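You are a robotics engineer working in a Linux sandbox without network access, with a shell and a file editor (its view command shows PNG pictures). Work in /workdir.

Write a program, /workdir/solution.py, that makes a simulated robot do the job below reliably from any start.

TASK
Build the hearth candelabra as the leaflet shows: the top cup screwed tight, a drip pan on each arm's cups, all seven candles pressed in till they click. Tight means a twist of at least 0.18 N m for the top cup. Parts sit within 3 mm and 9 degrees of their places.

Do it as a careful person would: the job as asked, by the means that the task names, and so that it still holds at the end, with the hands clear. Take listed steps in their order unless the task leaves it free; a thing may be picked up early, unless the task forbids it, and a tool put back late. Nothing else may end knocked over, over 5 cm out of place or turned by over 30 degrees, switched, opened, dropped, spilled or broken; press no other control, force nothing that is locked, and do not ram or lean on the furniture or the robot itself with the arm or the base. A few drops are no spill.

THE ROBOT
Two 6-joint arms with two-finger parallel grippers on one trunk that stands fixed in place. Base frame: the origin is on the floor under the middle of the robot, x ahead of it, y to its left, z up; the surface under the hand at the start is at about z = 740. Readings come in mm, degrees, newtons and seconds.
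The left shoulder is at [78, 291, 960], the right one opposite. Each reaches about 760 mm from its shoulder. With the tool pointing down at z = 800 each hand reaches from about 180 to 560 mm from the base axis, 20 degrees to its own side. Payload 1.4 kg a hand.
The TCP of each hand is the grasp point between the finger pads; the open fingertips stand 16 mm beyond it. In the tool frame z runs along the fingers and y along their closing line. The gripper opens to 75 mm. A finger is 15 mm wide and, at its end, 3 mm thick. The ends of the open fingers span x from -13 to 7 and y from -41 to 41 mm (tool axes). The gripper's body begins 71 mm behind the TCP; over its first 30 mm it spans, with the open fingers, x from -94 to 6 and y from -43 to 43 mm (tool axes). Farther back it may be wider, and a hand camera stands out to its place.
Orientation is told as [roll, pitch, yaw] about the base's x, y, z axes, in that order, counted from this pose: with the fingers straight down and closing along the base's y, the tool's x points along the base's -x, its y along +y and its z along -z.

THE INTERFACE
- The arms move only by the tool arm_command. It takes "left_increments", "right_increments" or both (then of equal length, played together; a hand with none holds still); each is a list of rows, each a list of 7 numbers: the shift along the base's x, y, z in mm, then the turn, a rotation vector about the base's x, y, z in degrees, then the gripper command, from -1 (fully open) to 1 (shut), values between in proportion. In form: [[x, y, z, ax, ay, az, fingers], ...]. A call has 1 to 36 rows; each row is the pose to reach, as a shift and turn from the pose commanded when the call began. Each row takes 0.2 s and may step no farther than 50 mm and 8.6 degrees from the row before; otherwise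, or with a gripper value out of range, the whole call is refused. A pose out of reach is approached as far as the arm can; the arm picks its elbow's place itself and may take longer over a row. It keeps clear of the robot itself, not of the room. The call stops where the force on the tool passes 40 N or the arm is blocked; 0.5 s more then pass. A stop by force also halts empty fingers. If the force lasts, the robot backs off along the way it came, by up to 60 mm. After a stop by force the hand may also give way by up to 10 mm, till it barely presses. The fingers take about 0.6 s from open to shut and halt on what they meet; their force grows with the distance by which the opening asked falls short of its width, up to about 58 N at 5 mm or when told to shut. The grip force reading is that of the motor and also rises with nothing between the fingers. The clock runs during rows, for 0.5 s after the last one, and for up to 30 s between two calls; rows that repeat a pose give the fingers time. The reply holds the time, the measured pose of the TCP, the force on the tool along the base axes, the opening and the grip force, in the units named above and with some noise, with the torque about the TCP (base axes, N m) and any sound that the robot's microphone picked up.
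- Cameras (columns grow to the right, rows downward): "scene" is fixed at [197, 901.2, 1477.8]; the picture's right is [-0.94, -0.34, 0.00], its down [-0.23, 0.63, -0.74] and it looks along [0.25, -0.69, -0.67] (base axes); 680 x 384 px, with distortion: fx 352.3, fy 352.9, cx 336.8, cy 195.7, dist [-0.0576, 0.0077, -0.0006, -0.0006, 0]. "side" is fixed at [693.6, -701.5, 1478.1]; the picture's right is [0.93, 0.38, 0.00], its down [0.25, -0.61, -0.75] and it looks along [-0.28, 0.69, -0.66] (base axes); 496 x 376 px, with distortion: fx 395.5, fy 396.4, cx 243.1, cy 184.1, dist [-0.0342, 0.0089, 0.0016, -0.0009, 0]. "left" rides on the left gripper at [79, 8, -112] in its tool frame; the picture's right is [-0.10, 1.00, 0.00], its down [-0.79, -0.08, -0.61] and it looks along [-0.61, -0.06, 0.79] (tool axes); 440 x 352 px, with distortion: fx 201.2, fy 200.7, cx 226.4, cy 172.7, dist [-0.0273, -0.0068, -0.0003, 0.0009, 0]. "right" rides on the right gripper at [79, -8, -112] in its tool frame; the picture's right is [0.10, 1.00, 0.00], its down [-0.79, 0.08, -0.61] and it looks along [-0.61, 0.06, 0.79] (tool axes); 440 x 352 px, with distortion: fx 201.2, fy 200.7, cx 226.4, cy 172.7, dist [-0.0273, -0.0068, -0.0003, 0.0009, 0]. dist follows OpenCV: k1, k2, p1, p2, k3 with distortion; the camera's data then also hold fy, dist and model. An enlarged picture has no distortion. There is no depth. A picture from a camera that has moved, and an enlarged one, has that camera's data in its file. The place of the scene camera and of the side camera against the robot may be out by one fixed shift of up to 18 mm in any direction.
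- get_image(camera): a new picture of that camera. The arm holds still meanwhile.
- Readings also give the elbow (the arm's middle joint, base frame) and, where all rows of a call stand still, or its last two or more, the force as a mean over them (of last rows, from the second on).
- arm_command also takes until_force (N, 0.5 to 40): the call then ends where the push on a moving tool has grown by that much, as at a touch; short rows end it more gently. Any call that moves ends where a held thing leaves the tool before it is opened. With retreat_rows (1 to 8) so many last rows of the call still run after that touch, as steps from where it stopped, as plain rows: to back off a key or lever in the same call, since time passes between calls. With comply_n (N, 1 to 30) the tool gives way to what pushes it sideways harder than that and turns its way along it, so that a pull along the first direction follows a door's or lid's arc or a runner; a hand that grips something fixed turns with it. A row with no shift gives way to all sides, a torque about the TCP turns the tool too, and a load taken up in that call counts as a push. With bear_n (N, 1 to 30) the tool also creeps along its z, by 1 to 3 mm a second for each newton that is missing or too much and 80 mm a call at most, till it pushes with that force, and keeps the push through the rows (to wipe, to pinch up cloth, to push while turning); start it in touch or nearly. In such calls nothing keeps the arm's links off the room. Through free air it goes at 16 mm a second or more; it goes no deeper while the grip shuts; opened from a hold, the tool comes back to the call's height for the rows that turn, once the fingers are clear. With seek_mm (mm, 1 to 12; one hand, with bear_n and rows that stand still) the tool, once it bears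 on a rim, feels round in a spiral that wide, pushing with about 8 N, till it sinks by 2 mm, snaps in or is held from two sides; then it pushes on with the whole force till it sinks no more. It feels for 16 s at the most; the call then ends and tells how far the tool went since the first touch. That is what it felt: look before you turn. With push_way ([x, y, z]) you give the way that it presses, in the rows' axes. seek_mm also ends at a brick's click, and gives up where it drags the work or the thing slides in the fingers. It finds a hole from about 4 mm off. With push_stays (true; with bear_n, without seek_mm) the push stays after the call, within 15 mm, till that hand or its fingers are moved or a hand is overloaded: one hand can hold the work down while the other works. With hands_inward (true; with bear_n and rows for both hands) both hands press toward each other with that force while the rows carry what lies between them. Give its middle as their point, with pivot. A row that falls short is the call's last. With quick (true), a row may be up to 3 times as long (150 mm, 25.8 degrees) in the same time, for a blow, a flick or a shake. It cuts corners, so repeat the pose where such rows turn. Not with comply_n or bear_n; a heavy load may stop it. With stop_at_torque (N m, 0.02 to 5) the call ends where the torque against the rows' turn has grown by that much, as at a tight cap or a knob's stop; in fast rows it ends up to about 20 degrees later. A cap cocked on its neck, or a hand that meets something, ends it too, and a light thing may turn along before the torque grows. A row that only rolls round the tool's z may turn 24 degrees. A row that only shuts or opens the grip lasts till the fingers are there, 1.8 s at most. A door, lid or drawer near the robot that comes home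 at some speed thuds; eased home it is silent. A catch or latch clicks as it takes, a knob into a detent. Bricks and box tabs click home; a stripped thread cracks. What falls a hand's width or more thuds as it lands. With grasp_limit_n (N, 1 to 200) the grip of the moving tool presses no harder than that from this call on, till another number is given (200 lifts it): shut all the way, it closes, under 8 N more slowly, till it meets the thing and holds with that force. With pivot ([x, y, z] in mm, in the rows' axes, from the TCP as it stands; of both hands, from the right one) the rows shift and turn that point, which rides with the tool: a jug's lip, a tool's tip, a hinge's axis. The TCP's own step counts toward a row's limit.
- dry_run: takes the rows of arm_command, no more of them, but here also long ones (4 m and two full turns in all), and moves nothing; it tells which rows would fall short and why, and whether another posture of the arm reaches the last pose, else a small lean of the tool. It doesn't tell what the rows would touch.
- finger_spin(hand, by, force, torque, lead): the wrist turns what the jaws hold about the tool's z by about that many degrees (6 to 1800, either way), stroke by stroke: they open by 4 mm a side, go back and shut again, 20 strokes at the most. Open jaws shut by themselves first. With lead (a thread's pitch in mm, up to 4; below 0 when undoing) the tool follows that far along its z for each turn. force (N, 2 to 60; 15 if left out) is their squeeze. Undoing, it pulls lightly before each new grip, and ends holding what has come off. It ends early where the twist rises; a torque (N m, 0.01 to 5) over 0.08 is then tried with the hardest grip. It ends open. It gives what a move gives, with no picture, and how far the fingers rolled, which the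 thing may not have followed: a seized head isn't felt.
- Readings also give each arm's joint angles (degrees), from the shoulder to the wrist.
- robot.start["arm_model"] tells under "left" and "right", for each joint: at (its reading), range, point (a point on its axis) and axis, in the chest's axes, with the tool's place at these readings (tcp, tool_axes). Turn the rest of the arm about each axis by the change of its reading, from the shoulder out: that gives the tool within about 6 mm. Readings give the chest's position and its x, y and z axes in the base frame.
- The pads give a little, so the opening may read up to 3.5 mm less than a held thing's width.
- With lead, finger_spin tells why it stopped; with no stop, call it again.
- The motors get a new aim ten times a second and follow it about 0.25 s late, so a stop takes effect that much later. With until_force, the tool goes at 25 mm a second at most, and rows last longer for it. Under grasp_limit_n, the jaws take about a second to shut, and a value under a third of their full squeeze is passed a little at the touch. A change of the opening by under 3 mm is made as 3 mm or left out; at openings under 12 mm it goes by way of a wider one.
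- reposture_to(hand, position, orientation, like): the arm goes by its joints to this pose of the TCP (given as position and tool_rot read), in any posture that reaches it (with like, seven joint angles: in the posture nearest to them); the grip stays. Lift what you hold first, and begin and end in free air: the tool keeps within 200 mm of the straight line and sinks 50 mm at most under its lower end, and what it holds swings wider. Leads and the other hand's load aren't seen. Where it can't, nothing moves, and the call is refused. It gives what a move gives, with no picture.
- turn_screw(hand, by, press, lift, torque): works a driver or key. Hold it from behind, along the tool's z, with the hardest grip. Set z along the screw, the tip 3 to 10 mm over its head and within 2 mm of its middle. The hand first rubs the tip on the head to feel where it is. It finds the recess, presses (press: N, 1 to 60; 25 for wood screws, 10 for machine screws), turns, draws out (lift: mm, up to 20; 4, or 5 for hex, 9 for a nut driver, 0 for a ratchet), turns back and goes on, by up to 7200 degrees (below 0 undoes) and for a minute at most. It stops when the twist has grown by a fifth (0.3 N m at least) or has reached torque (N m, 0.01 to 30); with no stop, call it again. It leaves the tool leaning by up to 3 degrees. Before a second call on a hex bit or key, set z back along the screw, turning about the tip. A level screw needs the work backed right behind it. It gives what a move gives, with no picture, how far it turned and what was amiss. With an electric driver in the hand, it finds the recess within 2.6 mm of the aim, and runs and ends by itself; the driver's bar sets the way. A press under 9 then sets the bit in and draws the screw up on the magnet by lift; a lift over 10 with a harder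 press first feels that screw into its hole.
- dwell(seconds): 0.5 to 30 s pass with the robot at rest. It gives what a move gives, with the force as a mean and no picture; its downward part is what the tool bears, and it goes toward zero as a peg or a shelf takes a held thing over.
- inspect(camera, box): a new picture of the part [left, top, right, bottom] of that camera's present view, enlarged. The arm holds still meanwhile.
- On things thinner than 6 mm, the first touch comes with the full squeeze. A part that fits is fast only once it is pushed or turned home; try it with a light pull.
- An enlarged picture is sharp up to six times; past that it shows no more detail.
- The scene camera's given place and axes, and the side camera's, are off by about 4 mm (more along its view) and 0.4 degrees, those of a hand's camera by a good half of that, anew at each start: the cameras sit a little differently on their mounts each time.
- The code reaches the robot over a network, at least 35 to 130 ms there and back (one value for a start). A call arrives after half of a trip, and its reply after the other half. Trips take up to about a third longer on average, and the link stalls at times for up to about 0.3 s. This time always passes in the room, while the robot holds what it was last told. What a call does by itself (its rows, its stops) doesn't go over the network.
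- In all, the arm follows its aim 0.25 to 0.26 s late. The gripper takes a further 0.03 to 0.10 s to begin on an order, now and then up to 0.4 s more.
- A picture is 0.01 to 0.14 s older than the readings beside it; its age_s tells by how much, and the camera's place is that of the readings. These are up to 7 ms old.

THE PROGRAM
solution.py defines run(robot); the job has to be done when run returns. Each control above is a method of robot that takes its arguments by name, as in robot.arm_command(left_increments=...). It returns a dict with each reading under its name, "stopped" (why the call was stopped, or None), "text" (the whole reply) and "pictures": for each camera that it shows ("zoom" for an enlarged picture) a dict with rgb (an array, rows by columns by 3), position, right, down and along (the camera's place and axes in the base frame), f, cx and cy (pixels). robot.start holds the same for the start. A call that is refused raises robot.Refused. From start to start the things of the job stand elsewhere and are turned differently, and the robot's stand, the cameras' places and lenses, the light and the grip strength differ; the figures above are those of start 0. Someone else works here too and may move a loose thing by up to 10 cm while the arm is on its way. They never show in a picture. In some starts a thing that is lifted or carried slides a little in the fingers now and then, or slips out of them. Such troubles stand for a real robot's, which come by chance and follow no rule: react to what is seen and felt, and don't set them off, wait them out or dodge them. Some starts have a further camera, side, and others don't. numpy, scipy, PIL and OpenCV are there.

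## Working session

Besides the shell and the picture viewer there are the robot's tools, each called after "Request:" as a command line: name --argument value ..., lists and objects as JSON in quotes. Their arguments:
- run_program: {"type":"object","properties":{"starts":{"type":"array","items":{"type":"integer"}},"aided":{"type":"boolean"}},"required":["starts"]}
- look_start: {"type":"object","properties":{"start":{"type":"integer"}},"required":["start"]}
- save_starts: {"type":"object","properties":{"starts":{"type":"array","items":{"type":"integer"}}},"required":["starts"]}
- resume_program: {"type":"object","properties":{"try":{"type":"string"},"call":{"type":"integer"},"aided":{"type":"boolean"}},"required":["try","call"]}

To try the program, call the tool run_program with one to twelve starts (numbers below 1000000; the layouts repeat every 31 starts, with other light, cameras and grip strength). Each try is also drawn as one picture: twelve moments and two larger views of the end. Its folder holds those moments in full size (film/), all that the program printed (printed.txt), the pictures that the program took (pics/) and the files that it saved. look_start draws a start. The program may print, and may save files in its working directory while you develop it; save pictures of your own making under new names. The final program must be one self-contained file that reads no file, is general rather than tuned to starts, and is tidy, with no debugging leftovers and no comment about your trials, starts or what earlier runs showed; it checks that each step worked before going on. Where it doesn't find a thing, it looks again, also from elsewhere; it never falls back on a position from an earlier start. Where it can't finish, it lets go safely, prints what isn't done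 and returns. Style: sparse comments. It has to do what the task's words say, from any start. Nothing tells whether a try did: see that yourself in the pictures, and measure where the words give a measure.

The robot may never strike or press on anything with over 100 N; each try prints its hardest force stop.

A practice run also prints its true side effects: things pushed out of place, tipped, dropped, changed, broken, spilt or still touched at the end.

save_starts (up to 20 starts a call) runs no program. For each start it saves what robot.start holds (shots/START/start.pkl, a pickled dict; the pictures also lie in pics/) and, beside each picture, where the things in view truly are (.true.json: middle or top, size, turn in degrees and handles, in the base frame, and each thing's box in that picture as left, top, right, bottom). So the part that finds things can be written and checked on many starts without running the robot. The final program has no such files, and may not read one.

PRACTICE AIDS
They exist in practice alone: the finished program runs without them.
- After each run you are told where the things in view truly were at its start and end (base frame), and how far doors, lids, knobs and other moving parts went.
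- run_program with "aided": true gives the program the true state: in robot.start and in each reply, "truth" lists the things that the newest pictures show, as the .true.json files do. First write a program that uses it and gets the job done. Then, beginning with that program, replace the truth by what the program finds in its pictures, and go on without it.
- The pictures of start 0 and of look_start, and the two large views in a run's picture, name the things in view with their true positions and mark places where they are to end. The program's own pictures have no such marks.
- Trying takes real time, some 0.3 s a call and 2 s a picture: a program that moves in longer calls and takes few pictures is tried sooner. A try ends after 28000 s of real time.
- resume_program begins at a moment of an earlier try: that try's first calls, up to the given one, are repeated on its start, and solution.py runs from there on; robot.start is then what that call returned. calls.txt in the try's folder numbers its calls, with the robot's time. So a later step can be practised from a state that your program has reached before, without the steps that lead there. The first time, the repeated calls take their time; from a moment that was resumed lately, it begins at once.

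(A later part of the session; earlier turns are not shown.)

```bash
cd /workdir && cat src/d_parts.py src/e_belief.py src/f_hand.py
```

```text
# ---------------------------------------------------------------- the parts and the gripper

TABLE = 740.0
ROD_TOP, ROSETTE_TOP, SLEEVE_HEIGHT, HUB_HEIGHT = 174.0, 36.0, 28.0, 14.0
FLANGE_TOP, SOCKET_TOP, SOCKET_FLOOR = 16.0, 40.0, 18.0
CUP_TOP, CUP_FLOOR, CUP_RADIUS = 41.0, 19.0, 15.7
ARM_SPANS = {"long arm": 135.0, "medium arm": 105.0, "short arm": 75.0}
RACK_HOLES = [vec(52 * i - 78, 52 * j - 26, 6) for i in range(4) for j in range(2)]
ANY_SPIN = range(0, 360, 12)
LEANS = [*range(-60, 61, 5), 75, 90, 105, 120]


def socket_outline(top):
    return [(13, top - 0.5), (12.5, top), (11.25, top), (10.25, top - 1), (10.25, top - 22), (0, top - 22)]


def arm_solids(span):
    solids = [Turned([(7.2, 0), (13.5, 0), (13.5, HUB_HEIGHT), (7.2, HUB_HEIGHT)], hexagon=True)]
    for end in (-1, 1):
        solids += [block((end * 13.5, end * (span - 8)), (-5.65, 5.65), (1.5, 12.2), "x"),
                   Turned([(0, 0), (9, 0), (9, 14), (0, 14)], end * span, plain=(1, 2)),
                   Turned([(0, 14), (18, 14), (18, FLANGE_TOP), (0, FLANGE_TOP)], end * span),
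                   Turned([(0, FLANGE_TOP), (13, FLANGE_TOP)] + socket_outline(SOCKET_TOP), end * span, brass=True)]
    return solids


Grasp = collections.namedtuple("Grasp", "pose width cost")


def grasp(point, width, lean, depth, yaw=0.0, across=0.0, cost=0.0):
    """A hold on a part whose `point` lies `depth` mm beyond the TCP; a steep tool has the best view."""
    return Grasp(tool_pose(point, yaw, lean) @ pose((-across, 0, -depth)), width, cost + min(abs(lean) / 30, 2) ** 2)


def end_grasps(length):
    return [Grasp(pose((0, 0, length / 2), about("x", s)) @ pose((0, 0, -6)), length, 4.0) for s in (-90, 90)]


class Kind:
    """A sort of part: its shape, the spins about its z that leave it alike, the tilts it rests at, its grasps."""

    def __init__(self, name, solids, spins=ANY_SPIN, tilts=(0,), weight=0.0, grasps=()):
        self.name, self.solids, self.spins, self.round = name, solids, spun(spins), spins is ANY_SPIN
        self.tilts, self.weight, self.grasps = tilts, weight, sorted(grasps, key=lambda g: g.cost)
        self.skin = np.concatenate([e[:, :3] for s in solids for e in s.edges(vec(1e4, 0, 0), 9.0)])
        self.middle = vec(0, 0, self.skin[:, 2].max() / 2)
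        self.radius = np.hypot(self.skin[:, 0], self.skin[:, 1]).max()
        self.patches = [s for s in solids if s.brass] or solids
        self.spot = sum(self.patches[0].bounds()) / 2


FOOT = Kind("foot", [
    Turned([(0, 0), (67.3, 0), (70, 2.7), (70, 25.7), (0, 25.7)], plain=(1,)),
    Turned([(0, 25.7), (23.85, 25.7), (23.85, 27.5), (12, ROSETTE_TOP), (0, ROSETTE_TOP)], brass=True, plain=(3,)),
    Turned([(0, ROSETTE_TOP), (7, ROSETTE_TOP), (7, 153), (4.85, 159), (0, 159)], hexagon=True),
    Turned([(0, 159), (3.9, 159), (3.9, ROD_TOP - 1), (2.95, ROD_TOP), (0, ROD_TOP)])],
    range(0, 360, 60), weight=14.0, grasps=[grasp((0, 0, 122), 14, lean, 0, 30) for lean in range(0, 71, 5)])
SLEEVE = Kind("sleeve", [
    Turned([(8.5, 0), (12, 0), (12.5, 0.5), (12.5, 27.5), (12, SLEEVE_HEIGHT), (8.5, SLEEVE_HEIGHT)], brass=True)],
    tilts=(0, 90), weight=0.6, grasps=[grasp((0, 0, 16), 25, lean, 6) for lean in LEANS] + end_grasps(SLEEVE_HEIGHT))
CUP = Kind("top cup", [
    Turned([(4.2, 0), (15.2, 0), (15.7, 0.5), (15.7, 16.5), (15.2, 17), (13, 17)] + socket_outline(CUP_TOP)
           + [(0, 17), (4.2, 17)], brass=True)],
    tilts=(0, 90, 180), weight=1.3, grasps=[grasp((0, 0, 12), 31, lean, 8) for lean in LEANS] + end_grasps(CUP_TOP))
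PAN = Kind("drip pan", [
    Turned([(13.7, 0), (25.2, 0), (26, 0.8), (26, 10), (24.45, 10), (22.5, 7.5), (17, 7.5), (15.5, 9), (13.7, 9)],
           brass=True)],
    tilts=(0, 180), weight=0.9,
    grasps=[grasp((0, 0, 5), 52, lean, 13, across=np.clip(lean / 10, -4, 4)) for lean in range(-30, 51, 5)])
CANDLE = Kind("candle", [Turned([(0, 0), (7.5, 0), (10, 4), (10, 88), (3, 96), (0, 96)])],
              tilts=(0, 90), weight=0.3, grasps=[grasp((0, 0, 70), 20, lean, 2) for lean in LEANS])
ARMS = [Kind(name, arm_solids(span), (0, 180), weight=1.3 + span / 50,
             grasps=[grasp((x, 0, 9), 12, lean, 10, cost=abs(x - 30) / 40)
                     for x in (-30, 27, 36) for lean in range(-30, 46, 5)])
        for name, span in ARM_SPANS.items()]
RACK = Kind("rack", [block((-100, 100), (-48, 48), (0, 28), "xyz")], (0, 180))
INVENTORY = {RACK: 1, FOOT: 1, **dict.fromkeys(ARMS, 1), CUP: 1, PAN: 6, SLEEVE: 3, CANDLE: 7}

# Sections of a finger: z, its back edge's x, and how far its inner and outer faces lie outside the opening.
FINGER = np.array([(16, -5, 0, 3), (2, -18, 0, 5.5), (-11, -29, 0, 7.6), (-39, -62, 1, 19.5), (-54, -99, 3, 27),
                   (-72, -99, 4.5, 31)], float)
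FINGER_OUTLINE = [[(6, 3, 14.7), (6, 7.6, -11), (6, 19.85, -40.3)], [(6, 0.3, 15.7), (6, 2.5, 15.7)],
                  [(5.5, 0, 15.7), (-4.6, 0, 15.7), (-17.3, 0, 1.8), (-33, 0, -22.3)]]


@functools.lru_cache(None)
def gripper_solids(width):
    """What of the gripper the hand camera sees; the fingers' outline holds at full opening."""
    solids = [block((-99, 9), (-width / 2 - 31, width / 2 + 31), (-190, -58))]
    for sign in (-1, 1):
        def place(points):
            return (np.array(points, float) + [0, width / 2, 0]) * [1, sign, 1]
        rings = [[(x, y, z) for x in (back, 6) for y in (inner, outer)] for z, back, inner, outer in FINGER]
        solids += [Convex(place(rings[0] + rings[1] + rings[2]), map(place, FINGER_OUTLINE)),
                   Convex(place(rings[2] + rings[3] + rings[4] + rings[5]))]
    return solids


@functools.lru_cache(None)
def gripper_spheres(side, width):
    """Centres (tool frame) and radii of spheres that cover the gripper with some room to spare."""
    balls = []
    for z in (16, 9, 2, -6, -14, -24, -34, -44, -54, -66):
        back, inner, outer = (np.interp(-z, -FINGER[:, 0], FINGER[:, k]) for k in (1, 2, 3))
        for x in np.linspace(back, 6, int((6 - back) / 11) + 2):
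            balls += [(x, s * (width / 2 + y), z, max(0, -z / 25)) for s in (-1, 1) for y in (inner, outer)]
    balls += [(x, y, -81, 14) for x in np.linspace(-85, -3, 7) for y in np.linspace(-36, 36, 6)]
    balls += [(-85, 0, -98, 22), (84, 8 * SIDE[side], -120, 21)] + [(-44, 0, z, 35) for z in range(-100, -170, -20)]
    balls += [(x, 8 * SIDE[side], -122, 10) for x in range(-10, 75, 10)]
    return np.array(balls, float)


def camera_mount(side):
    s = SIDE[side]
    u, _, vt = np.linalg.svd(np.array([[-0.0977 * s, 0.9952, 0], [-0.7871, -0.0773 * s, -0.612],
                                       [-0.609, -0.0598 * s, 0.7909]]).T)
    return pose((79.5, 7.8 * s, -112.2), u @ vt)
# ---------------------------------------------------------------- where things and hands really are

class Offsets:
    """Six estimated joint angles."""

    def __init__(self):
        self.value = np.zeros(6)

    def correct(self, error):
        self.value = self.value + error


class Frame:
    """An estimated pose T on a parent (a frame or a hand); its errors are a shift and a turn in the parent's axes."""

    def __init__(self, T, parent=None):
        self.T, self.parent = T, parent

    @property
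    def pose(self):
        return self.T if self.parent is None else self.parent.pose @ self.T

    def correct(self, error):
        self.T = pose(self.T[:3, 3] + error[:3], turn(error[3:]) @ self.T[:3, :3])

    def errors(self, point):
        """How the errors of each block shift and turn a point that rides on this frame."""
        R = np.eye(3) if self.parent is None else self.parent.pose[:3, :3]
        own = np.c_[np.r_[R, np.zeros((3, 3))], twists(self.pose[:3, 3], R.T, point)]
        return [(self, own)] + (self.parent.errors(point) if self.parent else [])


class Thing(Frame):
    """A part; `seat` is where it was put in the candelabra, and `home` tells that it was found to sit there."""

    def __init__(self, kind, T=np.eye(4)):
        super().__init__(T)
        self.kind, self.seat, self.home = kind, None, False

    @property
    def middle(self):
        return apply(self.pose, self.kind.middle)

    @property
    def root(self):
        return self.parent.root if isinstance(self.parent, Thing) else self

    @property
    def upright(self):
        return self.pose[2, 2] > 0.95


def twists(origins, axes, point):
    """How a point shifts and turns for each degree about each of the axes."""
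    return np.r_[np.radians(np.cross(axes, point - origins)).T, axes.T]


class Belief:
    """A Kalman filter over blocks of six numbers, each an Offsets or a Frame."""

    def __init__(self):
        self.blocks, self.covariance = [], np.zeros((0, 0))

    def span(self, block):
        if block not in self.blocks:
            self.blocks.append(block)
            self.covariance = np.pad(self.covariance, (0, 6))
        first = 6 * self.blocks.index(block)
        return slice(first, first + 6)

    def doubt(self, block, sigma, keep=0.0):
        """Keeps only a share of what is known about a block, and adds fresh doubt."""
        span, keep = self.span(block), np.broadcast_to(keep, 6)
        self.covariance[span] *= keep[:, None]
        self.covariance[:, span] *= keep
        self.covariance[span, span] += np.diag(np.broadcast_to(sigma, 6) ** 2.0)

    def matrix(self, terms):
        spans = [self.span(block) for block, _ in terms]
        H = np.zeros((6, len(self.covariance)))
        for span, (_, J) in zip(spans, terms):
            H[:, span] += J
        return H

    def spread(self, terms):
        H = self.matrix(terms)
        return H @ self.covariance @ H.T

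    def update(self, terms, innovation, information, gate=np.inf):
        """Takes a measurement in, unless it is more surprising than `gate` allows."""
        H = self.matrix(terms)
        across = self.covariance @ H.T
        weight = np.linalg.solve(information @ H @ across + np.eye(6), information)
        if innovation @ weight @ innovation > gate:
            return False
        self.covariance -= across @ weight @ across.T
        self.covariance = (self.covariance + self.covariance.T) / 2
        for block, error in zip(self.blocks, (across @ weight @ innovation).reshape(-1, 6)):
            block.correct(error)
        return True
# ---------------------------------------------------------------- one arm with its gripper and camera

FRICTION = vec(0.42, 1.6, 1.45, 1.6, 1.25, 0.72)
SAG = vec(0, 0.25, 0.15, 0.1, 0, 0)
STIFFNESS = vec(1300, 1300, 1300, 175, 175, 175)
SHAKE = FRICTION * [1, 1, -1, 1, 1, 1]
BIAS_LIMIT = vec(0.25, 0.7, 0.7, 1.0, 1.0, 0.5)
PLAY = vec(0.15, 0.15, 0.15, 0.25, 0.25, 0.25)


class Trouble(Exception):
    """A step did not go as it should."""


def reading(reply, side):
    R = Rotation.from_euler("xyz", reply[side + "_tool_rot"], degrees=True).as_matrix()
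    return pose(reply[side + "_position"], R @ TOOL_DOWN)


def swings(first, last, count):
    return np.repeat(np.linspace(first, last, count) * (-1.0) ** np.arange(count), 2)


class Hand:
    """Poses are in the table's frame; `q` holds the joint angles as the motors read them."""

    def __init__(self, robot, belief, side):
        self.robot, self.belief, self.side = robot, belief, side
        self.offsets, self.play = Offsets(), Offsets()
        self.base, self.camera = Frame(pose(shoulder(side))), Frame(camera_mount(side), self)
        belief.doubt(self.offsets, vec(0.3, 1, 1, 3, 2, 3))
        belief.doubt(self.play, PLAY)
        belief.doubt(self.base, vec(8, 8, 8, 0.6, 0.6, 0.5))
        belief.doubt(self.camera, vec(2.5, 2.5, 2.5, 0.2, 0.2, 0.2))
        self.command = reading(robot.start, side)
        self.q = joints_for(side, self.command)
        self.width, self.opening = robot.start[side + "_gripper_width"], 75.0
        self.held, self.held_width = None, 0.0
        self.bias, self.reply, self.heard = np.zeros(6), robot.start, ""
        self.lens, self.table_tint = robot.start["pictures"][side], None

    # -- geometry

    @property
    def stand(self):
        return self.base.T @ pose(-shoulder(self.side))

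    def links(self, q):
        origins, axes, T = links(self.side, q + self.offsets.value + self.play.value)
        stand = self.stand
        return apply(stand, origins), axes @ stand[:3, :3].T, stand @ T

    def joints(self, T):
        return joints_for(self.side, inv(self.stand) @ T) - self.offsets.value - self.play.value

    @property
    def pose(self):
        return self.links(self.q)[2]

    def spheres(self, q, width, load=None):
        """Spheres (x, y, z, radius) round the gripper, wrist and forearm, and round points held in the tool frame."""
        origins, axes, T = self.links(q)
        own = gripper_spheres(self.side, round(width))
        if load is not None:
            own = np.r_[own, np.c_[load, np.zeros(len(load))]]
        arm = np.r_[[(0, 0, 0, 0, 1, 0)] * 2, [(0, 0, 0, 1 - k, k, 0) for k in (0, 0.5, 1)],
                    [(0, 0, 1 - k, k, 0, 0) for k in np.arange(6) / 6]] @ origins
        arm[..., :2, :] += axes[..., 4:5, :] * [[25], [55]]
        centres = np.concatenate([apply(T, own[:, :3]), arm], -2)
        radii = np.r_[own[:, 3], [38] * 2, [42] * 3, [45] * 6]
        return np.concatenate([centres, np.broadcast_to(radii[:, None], centres.shape[:-1] + (1,))], -1)

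    def errors(self, point):
        joints = twists(*self.links(self.q)[:2], point)
        return [(self.offsets, joints), (self.play, joints)] + self.base.errors(point)

    # -- calls

    def call(self, control, **arguments):
        reply = getattr(self.robot, control)(**arguments)
        self.heard += str(reply.get("heard") or "")
        return reply

    def take(self, reply):
        self.reply, self.width = reply, reply[self.side + "_gripper_width"]
        q = joints_for(self.side, reading(reply, self.side))
        keep = np.exp(-np.abs(q - self.q) / 8 - np.minimum(np.abs(q - self.q), 0.3))
        self.play.value = self.play.value * keep
        self.belief.doubt(self.play, PLAY * np.sqrt(1 - keep ** 2), keep)
        self.q = q
        if reply["stopped"]:
            self.command = reading(reply, self.side)
        if self.dropped:
            raise Trouble(f"the {self.held.kind.name} slipped out of the fingers")

    @property
    def dropped(self):
        return self.held is not None and self.width < self.held_width / 2

    def droop(self, q, weight):
        """How far the joints give to a downward load at the tool."""
        origins, axes, T = links(self.side, q)
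        return -weight * np.cross(axes, T[:3, 3] - origins)[:, 2] / STIFFNESS

    def send(self, aims, push=0.0, **options):
        """Plays joint aims as rows, allowing for the load and a downward push; False where they stop at a torque."""
        weight = (self.held.kind.weight if self.held else 0.0) - push
        poses = [links(self.side, q - SAG - self.bias - self.droop(q, weight))[2] for q in aims]
        while poses:
            rows, start, last = [], self.command, self.command
            while poses and len(rows) < 36 and (not rows or np.linalg.norm(rows[-1][3:6]) < 150):
                step = twist_to(last, np.zeros(3), poses[0])
                excess = max(np.linalg.norm(step[:3]) / 100, np.linalg.norm(step[3:]) / 20)
                last = displaced(last, np.zeros(3), step / excess) if excess > 1 else poses.pop(0)
                rows.append([*map(float, twist_to(start, np.zeros(3), last)), 1 - self.opening / 37.5])
            reply = self.call("arm_command", **{self.side + "_increments": rows}, quick=True, **options)
            self.command = last
            self.take(reply)
            if reply["stopped"] and "stop_at_torque" in options:
                return False
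            if reply["stopped"]:
                raise Trouble(f"the {self.side} arm was stopped: {reply['stopped']}")
        return True

    def resync(self):
        """Restates the commanded pose, which a row that fell short changes without notice; in free air only."""
        angles = Rotation.from_matrix(self.command[:3, :3] @ TOOL_DOWN).as_euler("xyz", degrees=True)
        with contextlib.suppress(self.robot.Refused):
            self.take(self.call("reposture_to", hand=self.side, position=self.command[:3, 3].tolist(),
                                orientation=angles.tolist(), like=self.reply[self.side + "_joint angles"]))

    def follow(self, path, rest=2, **options):
        """Runs along joint positions, leading each joint by its friction."""
        path = np.array([self.q, *path])
        lead = 0.82 * FRICTION * np.clip(np.diff(path, axis=0) / 0.02, -1, 1)
        aims = list(path[1:] + lead)
        return self.send(aims + [aims[-1]] * rest + [path[-1]], **options)

    def line(self, T, step=8.0):
        """Joint positions along the straight way to a pose, as far as the arm reaches."""
        start = self.pose
        shift, spin = T[:3, 3] - start[:3, 3], rotvec_of(T[:3, :3] @ start[:3, :3].T)
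        count = int(max(np.linalg.norm(shift), 3 * np.linalg.norm(spin)) / step) + 1
        path = (self.joints(pose(start[:3, 3] + k * shift, turn(k * spin) @ start[:3, :3]))
                for k in np.arange(1, count + 1) / count)
        return list(itertools.takewhile(lambda q: joint_margin(q) > -2, path)) or [self.q]

    def slide(self, T, step=8.0, **options):
        return self.follow(self.line(T, step), **options)

    def settle(self, T, tolerance=1.0, tries=3):
        """Shakes the joints loose round a pose, ever less, so that friction leaves them close to it."""
        for _ in range(tries):
            q = self.joints(T)
            self.send([q + k * SHAKE for k in swings(1.4, 0.6, 8)] + [q])
            self.bias = np.clip(self.bias + 0.5 * (self.q - q), -BIAS_LIMIT, BIAS_LIMIT)
            if apart(self.pose, T) < tolerance:
                break

    def reach(self, T, tolerance, step=8.0):
        self.slide(T, step)
        if apart(self.pose, T) > 16:
            raise Trouble("something is in the hand's way")
        if apart(self.pose, T) > tolerance:
            self.settle(T, tolerance, 2)

    def fingers(self, opening, **options):
        self.opening = float(np.clip(opening, 0, 75))
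        rows = [[0, 0, 0, 0, 0, 0, 1 - self.opening / 37.5]] * 3
        self.take(self.call("arm_command", **{self.side + "_increments": rows}, **options))

    # -- pictures

    def view(self):
        return self.placed(self.call("get_image", camera=self.side)["pictures"][self.side])

    def zoom(self, points, margin):
        """An enlarged picture round some points, or None where they are out of view."""
        p = apply(inv(self.camera.pose), points)
        size = vec(*np.shape(self.lens["rgb"])[1::-1])
        uv = vec(self.lens["cx"], self.lens["cy"]) + self.lens["f"] * p[:, :2] / np.maximum(p[:, 2:], 1)
        inside = (p[:, 2] > 20) & ((uv > 0) & (uv < size)).all(1)
        if inside.mean() < 0.3:
            return None
        p, uv = p[inside], uv[inside]
        middle, room = (uv.min(0) + uv.max(0)) / 2, np.ptp(uv, axis=0) + 2 * margin * self.lens["f"] / p[:, 2].mean()
        room = size * np.clip((room / size).max(), 1 / 6, 0.995)
        corner = np.clip(middle - room / 2, 0, size - room - 0.5)
        reply = self.call("inspect", camera=self.side, box=[float(v) for v in (*corner, *(corner + room))])
        return self.placed(reply["pictures"]["zoom"])

    def placed(self, data):
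        pic = Picture(data)
        pic.T = self.camera.pose
        return pic
```

```bash
cd /workdir && cat src/g_space.py src/h_bench.py
```

```text
# ---------------------------------------------------------------- clearance and routes

FAR = 40.0
LEVER = vec(7, 7, 6, 4, 3.5, 2.2)
STAND = [(pose((42, 0, 822)), vec(133, 455, 38), 0.0), (pose((0, 0, 1200)), vec(0, 0, 350), 55.0)]
STAND += [(pose(shoulder(side) - 30 * UP), vec(0, 0, 80), 62.0) for side in SIDE]


class Space:
    """Obstacles as boxes with rounded upright edges: (pose, half sizes, radius)."""

    def __init__(self, things, extra=()):
        self.boxes = STAND + list(extra)
        for thing in things:
            for solid in thing.kind.solids:
                low, high = solid.bounds()
                radius = solid.radius if isinstance(solid, Turned) else 0.0
                self.boxes.append((thing.pose @ pose((low + high) / 2), (high - low) / 2 - [radius, radius, 0], radius))
        self.middles = np.array([T[:3, 3] for T, _, _ in self.boxes])
        self.extents = np.array([np.abs(T[:3, :3]) @ (half + [r, r, 0]) for T, half, r in self.boxes]) + FAR

    def clearance(self, spheres):
        """The least gap for each set of spheres (x, y, z, radius); fingertips may come nearer to the table."""
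        flat = spheres.reshape(-1, 4)
        x, y, z, r = flat.T.copy()
        gap = np.minimum((z - r - TABLE) * np.where(r < 0.5, 4, 1), FAR)
        low, high = vec(*((c - r).min() for c in (x, y, z))), vec(*((c + r).max() for c in (x, y, z)))
        for i in np.flatnonzero(((self.middles + self.extents > low) & (self.middles - self.extents < high)).all(1)):
            (T, half, radius), middle, extent = self.boxes[i], self.middles[i], self.extents[i]
            k = np.flatnonzero(np.abs(x - middle[0]) - r < extent[0])
            k = k[(np.abs(y[k] - middle[1]) - r[k] < extent[1]) & (np.abs(z[k] - middle[2]) - r[k] < extent[2])]
            dx, dy, above = (np.abs((flat[k, :3] - middle) @ T[:3, :3]) - half).T
            side = np.hypot(np.maximum(dx, 0), np.maximum(dy, 0)) + np.minimum(np.maximum(dx, dy), 0) - radius
            distance = np.hypot(np.maximum(side, 0), np.maximum(above, 0)) + np.minimum(np.maximum(side, above), 0)
            gap[k] = np.minimum(gap[k], distance - r[k])
        return gap.reshape(spheres.shape[:-1]).min(-1)


def between(a, b, step):
    """Joint positions after a up to b, about `step` mm apart at the tool."""
    count = int(np.linalg.norm((b - a) * LEVER) / step) + 1
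    return list(a + (b - a) * np.arange(1, count + 1)[:, None] / count)


def waypoints(hand, ends, count, rng):
    poses = []
    for T in ends:
        poses += [shifted(T, UP * rise) @ pose((0, 0, -back))
                  for rise, back in ((25, 0), (60, 0), (120, 0), (200, 0), (0, 50), (30, 110))]
    for _ in range(count):
        k = rng.choice([0, 1, rng.random()])
        p = ends[0][:3, 3] * (1 - k) + ends[1][:3, 3] * k + rng.normal(0, 70, 3)
        p[2] = rng.uniform(TABLE + 90, TABLE + 360)
        R = ends[round(k)][:3, :3]
        if rng.random() < 0.6:
            R = tool_pose(p, bearing(p - shoulder(hand.side)) + rng.normal(0, 35), rng.uniform(0, 70))[:3, :3]
        poses.append(pose(p, R))
    return [q for q in hand.joints(np.array(poses)) if joint_margin(q) > 4]


def route(hand, goal, space, margin):
    """Joint positions that lead to the goal and keep the margin, except close to both ends; None if there are none."""
    load = apply(hand.held.T, hand.held.kind.skin) if hand.held else None
    width = max(hand.width, hand.opening)
    ends = hand.spheres(np.array([hand.q, goal]), width, load)
    at_ends = space.clearance(ends) - 1.5

    def free(qs):
        spheres = hand.spheres(np.array(qs), width, load)
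        away = np.linalg.norm(spheres[:, None, :4, :3] - ends[:, :4, :3], axis=3).max(2)
        return space.clearance(spheres) > np.minimum(margin, (at_ends + 0.2 * np.maximum(away - 25, 0)).min(1))

    rng = np.random.default_rng(0)
    for count in (30, 150):
        extra = waypoints(hand, [hand.pose, hand.links(goal)[2]], count, rng)
        nodes = np.array([hand.q, goal] + [q for q, ok in zip(extra, free(extra + [goal])) if ok])
        cost, checked = np.linalg.norm((nodes[:, None] - nodes) * LEVER, axis=2) + 30, set()
        for _ in range(10 * count):
            before = dijkstra(cost, indices=1, return_predecessors=True)[1]
            if before[0] < 0:
                break
            chain = [0]
            while chain[-1] != 1:
                chain.append(before[chain[-1]])
            for a, b in zip(chain, chain[1:]):
                if (a, b) not in checked and not free(between(nodes[a], nodes[b], 14)).all():
                    cost[a, b] = cost[b, a] = 0
                    break
                checked.add((a, b))
            else:
                return nodes[chain]
    return None
# ---------------------------------------------------------------- what is on the table, and how to get at it

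# Doubts about a pose: three shifts and three turns, in the axes of what it rests on.
ON_TABLE = vec(10, 10, 0.15, 0.1, 0.1, 5)
IN_HAND = vec(2, 0.5, 2, 1.5, 3, 1.5)
SEATED = vec(0.5, 0.5, 0.5, 1.2, 1.2, 2)
SHIFTED = vec(12, 12, 0, 0, 0, 10)
SLID = vec(7, 0.5, 7, 4, 10, 4)
PERCHED = vec(1, 1, 15, 3, 3, 4)
FINGER_ROOM = 16.0

Plan = collections.namedtuple("Plan", "merit hand grasp spin take")


class Target:
    """Poses, on a holder or on the table, where a thing may be let go; it comes down to them from the height `hover`."""

    def __init__(self, holder, places, hover, costs=0.0, grasps=None):
        self.holder, self.hover, self.grasps = holder, hover, grasps
        self.costs = np.broadcast_to(costs, places.shape[:-2]).ravel()
        self.places = places.reshape(-1, 4, 4)

    @property
    def frame(self):
        return self.holder.pose if self.holder else np.eye(4)


def at_height(T, z):
    return raised(T, z - T[2, 3])


def hover_over(thing, T):
    """How far above a grasp the fingertips are clear of the thing."""
    return np.maximum(apply(thing.pose, thing.kind.skin)[:, 2].max() - T[..., 2, 3] + 24, 40)


def resting(kind, T):
    """The pose in which a part comes to rest on the table when it is let go at T."""
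    axis = T[:3, 2]
    level = UP * np.sign(axis[2]) if abs(axis[2]) > 0.7 else unit(axis * [1, 1, 0])
    T = displaced(T, kind.middle, np.r_[0, 0, 0, rotvec_of(align(axis, level))])
    return raised(T, TABLE - apply(T, kind.skin)[:, 2].min())


def against(frame, other, point):
    """How the errors of each block move a point of one frame against another frame."""
    return frame.errors(point) + [(block, -J) for block, J in other.errors(point)]


class Bench:
    """Both hands and what is known of the things on the table."""

    def __init__(self, robot):
        self.belief = Belief()
        self.hands = [Hand(robot, self.belief, side) for side in SIDE]
        self.things, self.walls, self.table_edges = [], [], None

    def add(self, kind, T, parent=None, sigma=ON_TABLE):
        self.things.append(Thing(kind))
        self.attach(self.things[-1], T, parent, sigma)
        return self.things[-1]

    def attach(self, thing, T, parent=None, sigma=ON_TABLE):
        thing.T, thing.parent = T if parent is None else inv(parent.pose) @ T, parent
        self.belief.doubt(thing, sigma)

    def forget(self, thing):
        self.things = [t for t in self.things if t is not thing and t.root is not thing]

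    def of(self, kind):
        return [t for t in self.things if t.kind is kind]

    def missing(self):
        return {kind for kind, count in INVENTORY.items() if len(self.of(kind)) < count}

    def other(self, hand):
        return self.hands[hand is self.hands[0]]

    def space(self, without=(), other=None, ghosts=()):
        extra = list(self.walls)
        if other:
            balls = other.spheres(other.q, other.width)
            balls = np.r_[balls[balls[:, 3] > 20], [[*apply(other.pose, (-35, 0, -35)), 68]]]
            extra += [(pose(b[:3]), vec(0, 0, b[3]), b[3]) for b in balls]
        return Space([t for t in self.things if t.parent not in self.hands and t not in without] + list(ghosts), extra)

    def on_table(self, points, margin):
        return (np.asarray(points)[..., :2] @ self.table_edges[:, :2].T + self.table_edges[:, 2]).max() < -margin

    # -- seeing

    def blockers(self, hand, pic, thing=None):
        near = [t for t in self.things if t is not thing and pic.sees(apply(t.pose, t.kind.skin), -20).any()]
        return [(gripper_solids(round(hand.width)), hand.pose)] + [(t.kind.solids, t.pose) for t in near]

    def believe(self, pic, terms, T, pivot, fit):
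        ray = apply(T, pivot) - pic.eye
        floor = np.diag(vec(0.1, 0.1, 0.1, 0.25, 0.25, 0.25) ** 2)
        floor[:3, :3] += np.outer(ray, ray) * max(0.003, 0.9 / fit.count) ** 2
        information = np.linalg.solve(np.eye(6) + fit.information @ floor, fit.information)
        return self.belief.update(terms, twist_to(T, pivot, fit.T), information, gate=45)

    def sight(self, hand, thing, skin, loose):
        """Fits a thing to a close picture of a piece of its skin; gives the support and a call that takes the fit in."""
        T, pivot = thing.pose, (skin.min(0) + skin.max(0)) / 2
        terms = against(thing, hand.camera, apply(T, pivot))
        spread = self.belief.spread(terms) + sum(J * loose.get(block, 0) ** 2 @ J.T for block, J in terms)
        pic = hand.zoom(apply(T, skin), 3 + 2 * deviation(spread))
        if pic is None:
            return 0.0, None
        fit = locate(pic, thing.kind.solids, T, pivot, spread, self.blockers(hand, pic, thing), thing.kind.round)
        return fit.support, functools.partial(self.believe, pic, terms, T, pivot, fit)

    def measure(self, hand, thing, loose=None, around=None, least=0.45):
        """Looks closely at a thing, or at the piece of it round a point of its own; False if it isn't there.

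        After a poor fit it looks again, with the doubts of `loose` about blocks that may have moved."""
        skin = thing.kind.skin
        if around is not None:
            skin = skin[np.linalg.norm(skin - around, axis=1) < 45]
        support, accept = self.sight(hand, thing, skin, {})
        if support > 0.62:
            if accept():
                return True
            support = 0.0
        if accept and loose:
            better, accept_better = self.sight(hand, thing, skin, loose)
            if better > max(support, least) + 0.06:
                for block, sigma in loose.items():
                    self.belief.doubt(block, sigma, 1.0)
                return accept_better()
        return support > least and accept()

    def calibrate(self, hand):
        """Finds the camera's place on the gripper from the outline of the open fingers."""
        T, pivot = hand.pose, vec(0, 0, 0)
        terms = against(hand, hand.camera, T[:3, 3])
        pic = hand.zoom(apply(T, [(6, -42, 16), (6, 42, 16), (6, -50, -25), (6, 50, -25)]), 4)
        fit = locate(pic, gripper_solids(75), T, pivot, self.belief.spread(terms))
        return fit.support > 0.5 and self.believe(pic, terms, T, pivot, fit)

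    # -- moving

    def is_free(self, hand, T, margin):
        q = hand.joints(T)
        return joint_margin(q) > 1 and self.space(other=self.other(hand)).clearance(hand.spheres(q, 75)) > margin

    def travel(self, hand, T, margin=25.0):
        goal = hand.joints(T)
        if joint_margin(goal) < 0:
            raise Trouble("a pose is out of reach")
        for room in (margin, margin / 2):
            nodes = route(hand, goal, self.space(other=self.other(hand)), room)
            if nodes is not None:
                break
        else:
            raise Trouble("there is no free way")
        path = []
        for a, b in zip(nodes, nodes[1:]):
            steps = between(a, b, 30)
            path += [(a + steps[0]) / 2] + steps[:-1] + [b + (a - b) / len(steps) * k for k in (0.5, 0.15, 0)]
        hand.bias *= 0.5
        hand.follow(path)
        hand.resync()

    def park(self, hand):
        T = tool_pose((250, 520 * SIDE[hand.side], TABLE + 250), 35 * SIDE[hand.side], 15)
        if apart(hand.pose, T) > 40:
            self.travel(hand, T)

    # -- planning

    def merits(self, hand, poses, rises, width, space):
        """How good each tool pose is to come down to from so far above; zero at best."""
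        q = hand.joints(raised(poses[:, None], np.reshape(rises, (-1, 1)) * [0, 0.5, 1]))
        margin, merits = joint_margin(q).min(1), np.full(len(poses), -np.inf)
        k = np.flatnonzero(margin > 3)
        if len(k):
            gap = space.clearance(hand.spheres(q[k], width + FINGER_ROOM)).min(1)
            merit = np.minimum(margin[k] / 12, 1) + 2 * np.sqrt(np.clip(gap / 10, 0, 1)) - 3
            merits[k] = np.where(gap > 2.5, merit - np.abs(q[k, 0, 4:]) @ [0.003, 0.001], -np.inf)
        return merits

    def takes(self, hand, thing, grasp, space):
        """The tool's poses for a grasp at each spin of the part, kept clear of the table, and their merits."""
        poses = thing.pose @ thing.kind.spins @ grasp.pose
        tips = apply(poses, gripper_spheres(hand.side, round(grasp.width + FINGER_ROOM))[:12, :3])[..., 2].min(1)
        lacks = np.maximum(TABLE + 2.5 - tips, 0)
        merits = self.merits(hand, raised(poses, lacks), hover_over(thing, poses), grasp.width, space)
        return raised(poses, lacks), np.where(lacks < 5, merits, -np.inf)

    def puts(self, hand, target, grip, width, space):
        rises = target.hover - target.places[:, 2, 3]
        return self.merits(hand, target.frame @ target.places @ grip, rises, width, space) - target.costs

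    def plan(self, thing, target=None, ghosts=(), without=(), slack=0.3):
        """The best way to take a thing, so that it can be let down at the target if there is one; or None."""
        best = Plan(-np.inf, None, None, None, None)
        here, there = self.space(without, ghosts=ghosts), self.space([thing, *without], ghosts=ghosts)
        for grasp, hand in itertools.product(target and target.grasps or thing.kind.grasps, self.hands):
            if best.hand and best.merit > -grasp.cost - slack:
                break
            poses, merits = self.takes(hand, thing, grasp, here)
            k = merits.argmax()
            merit = merits[k] - grasp.cost
            if target and merit > best.merit:
                merit += self.puts(hand, target, inv(thing.pose @ thing.kind.spins[k]) @ poses[k], grasp.width, there).max()
            if merit > best.merit:
                best = Plan(merit, hand, grasp, thing.kind.spins[k], poses[k])
        return best if best.hand else None
```

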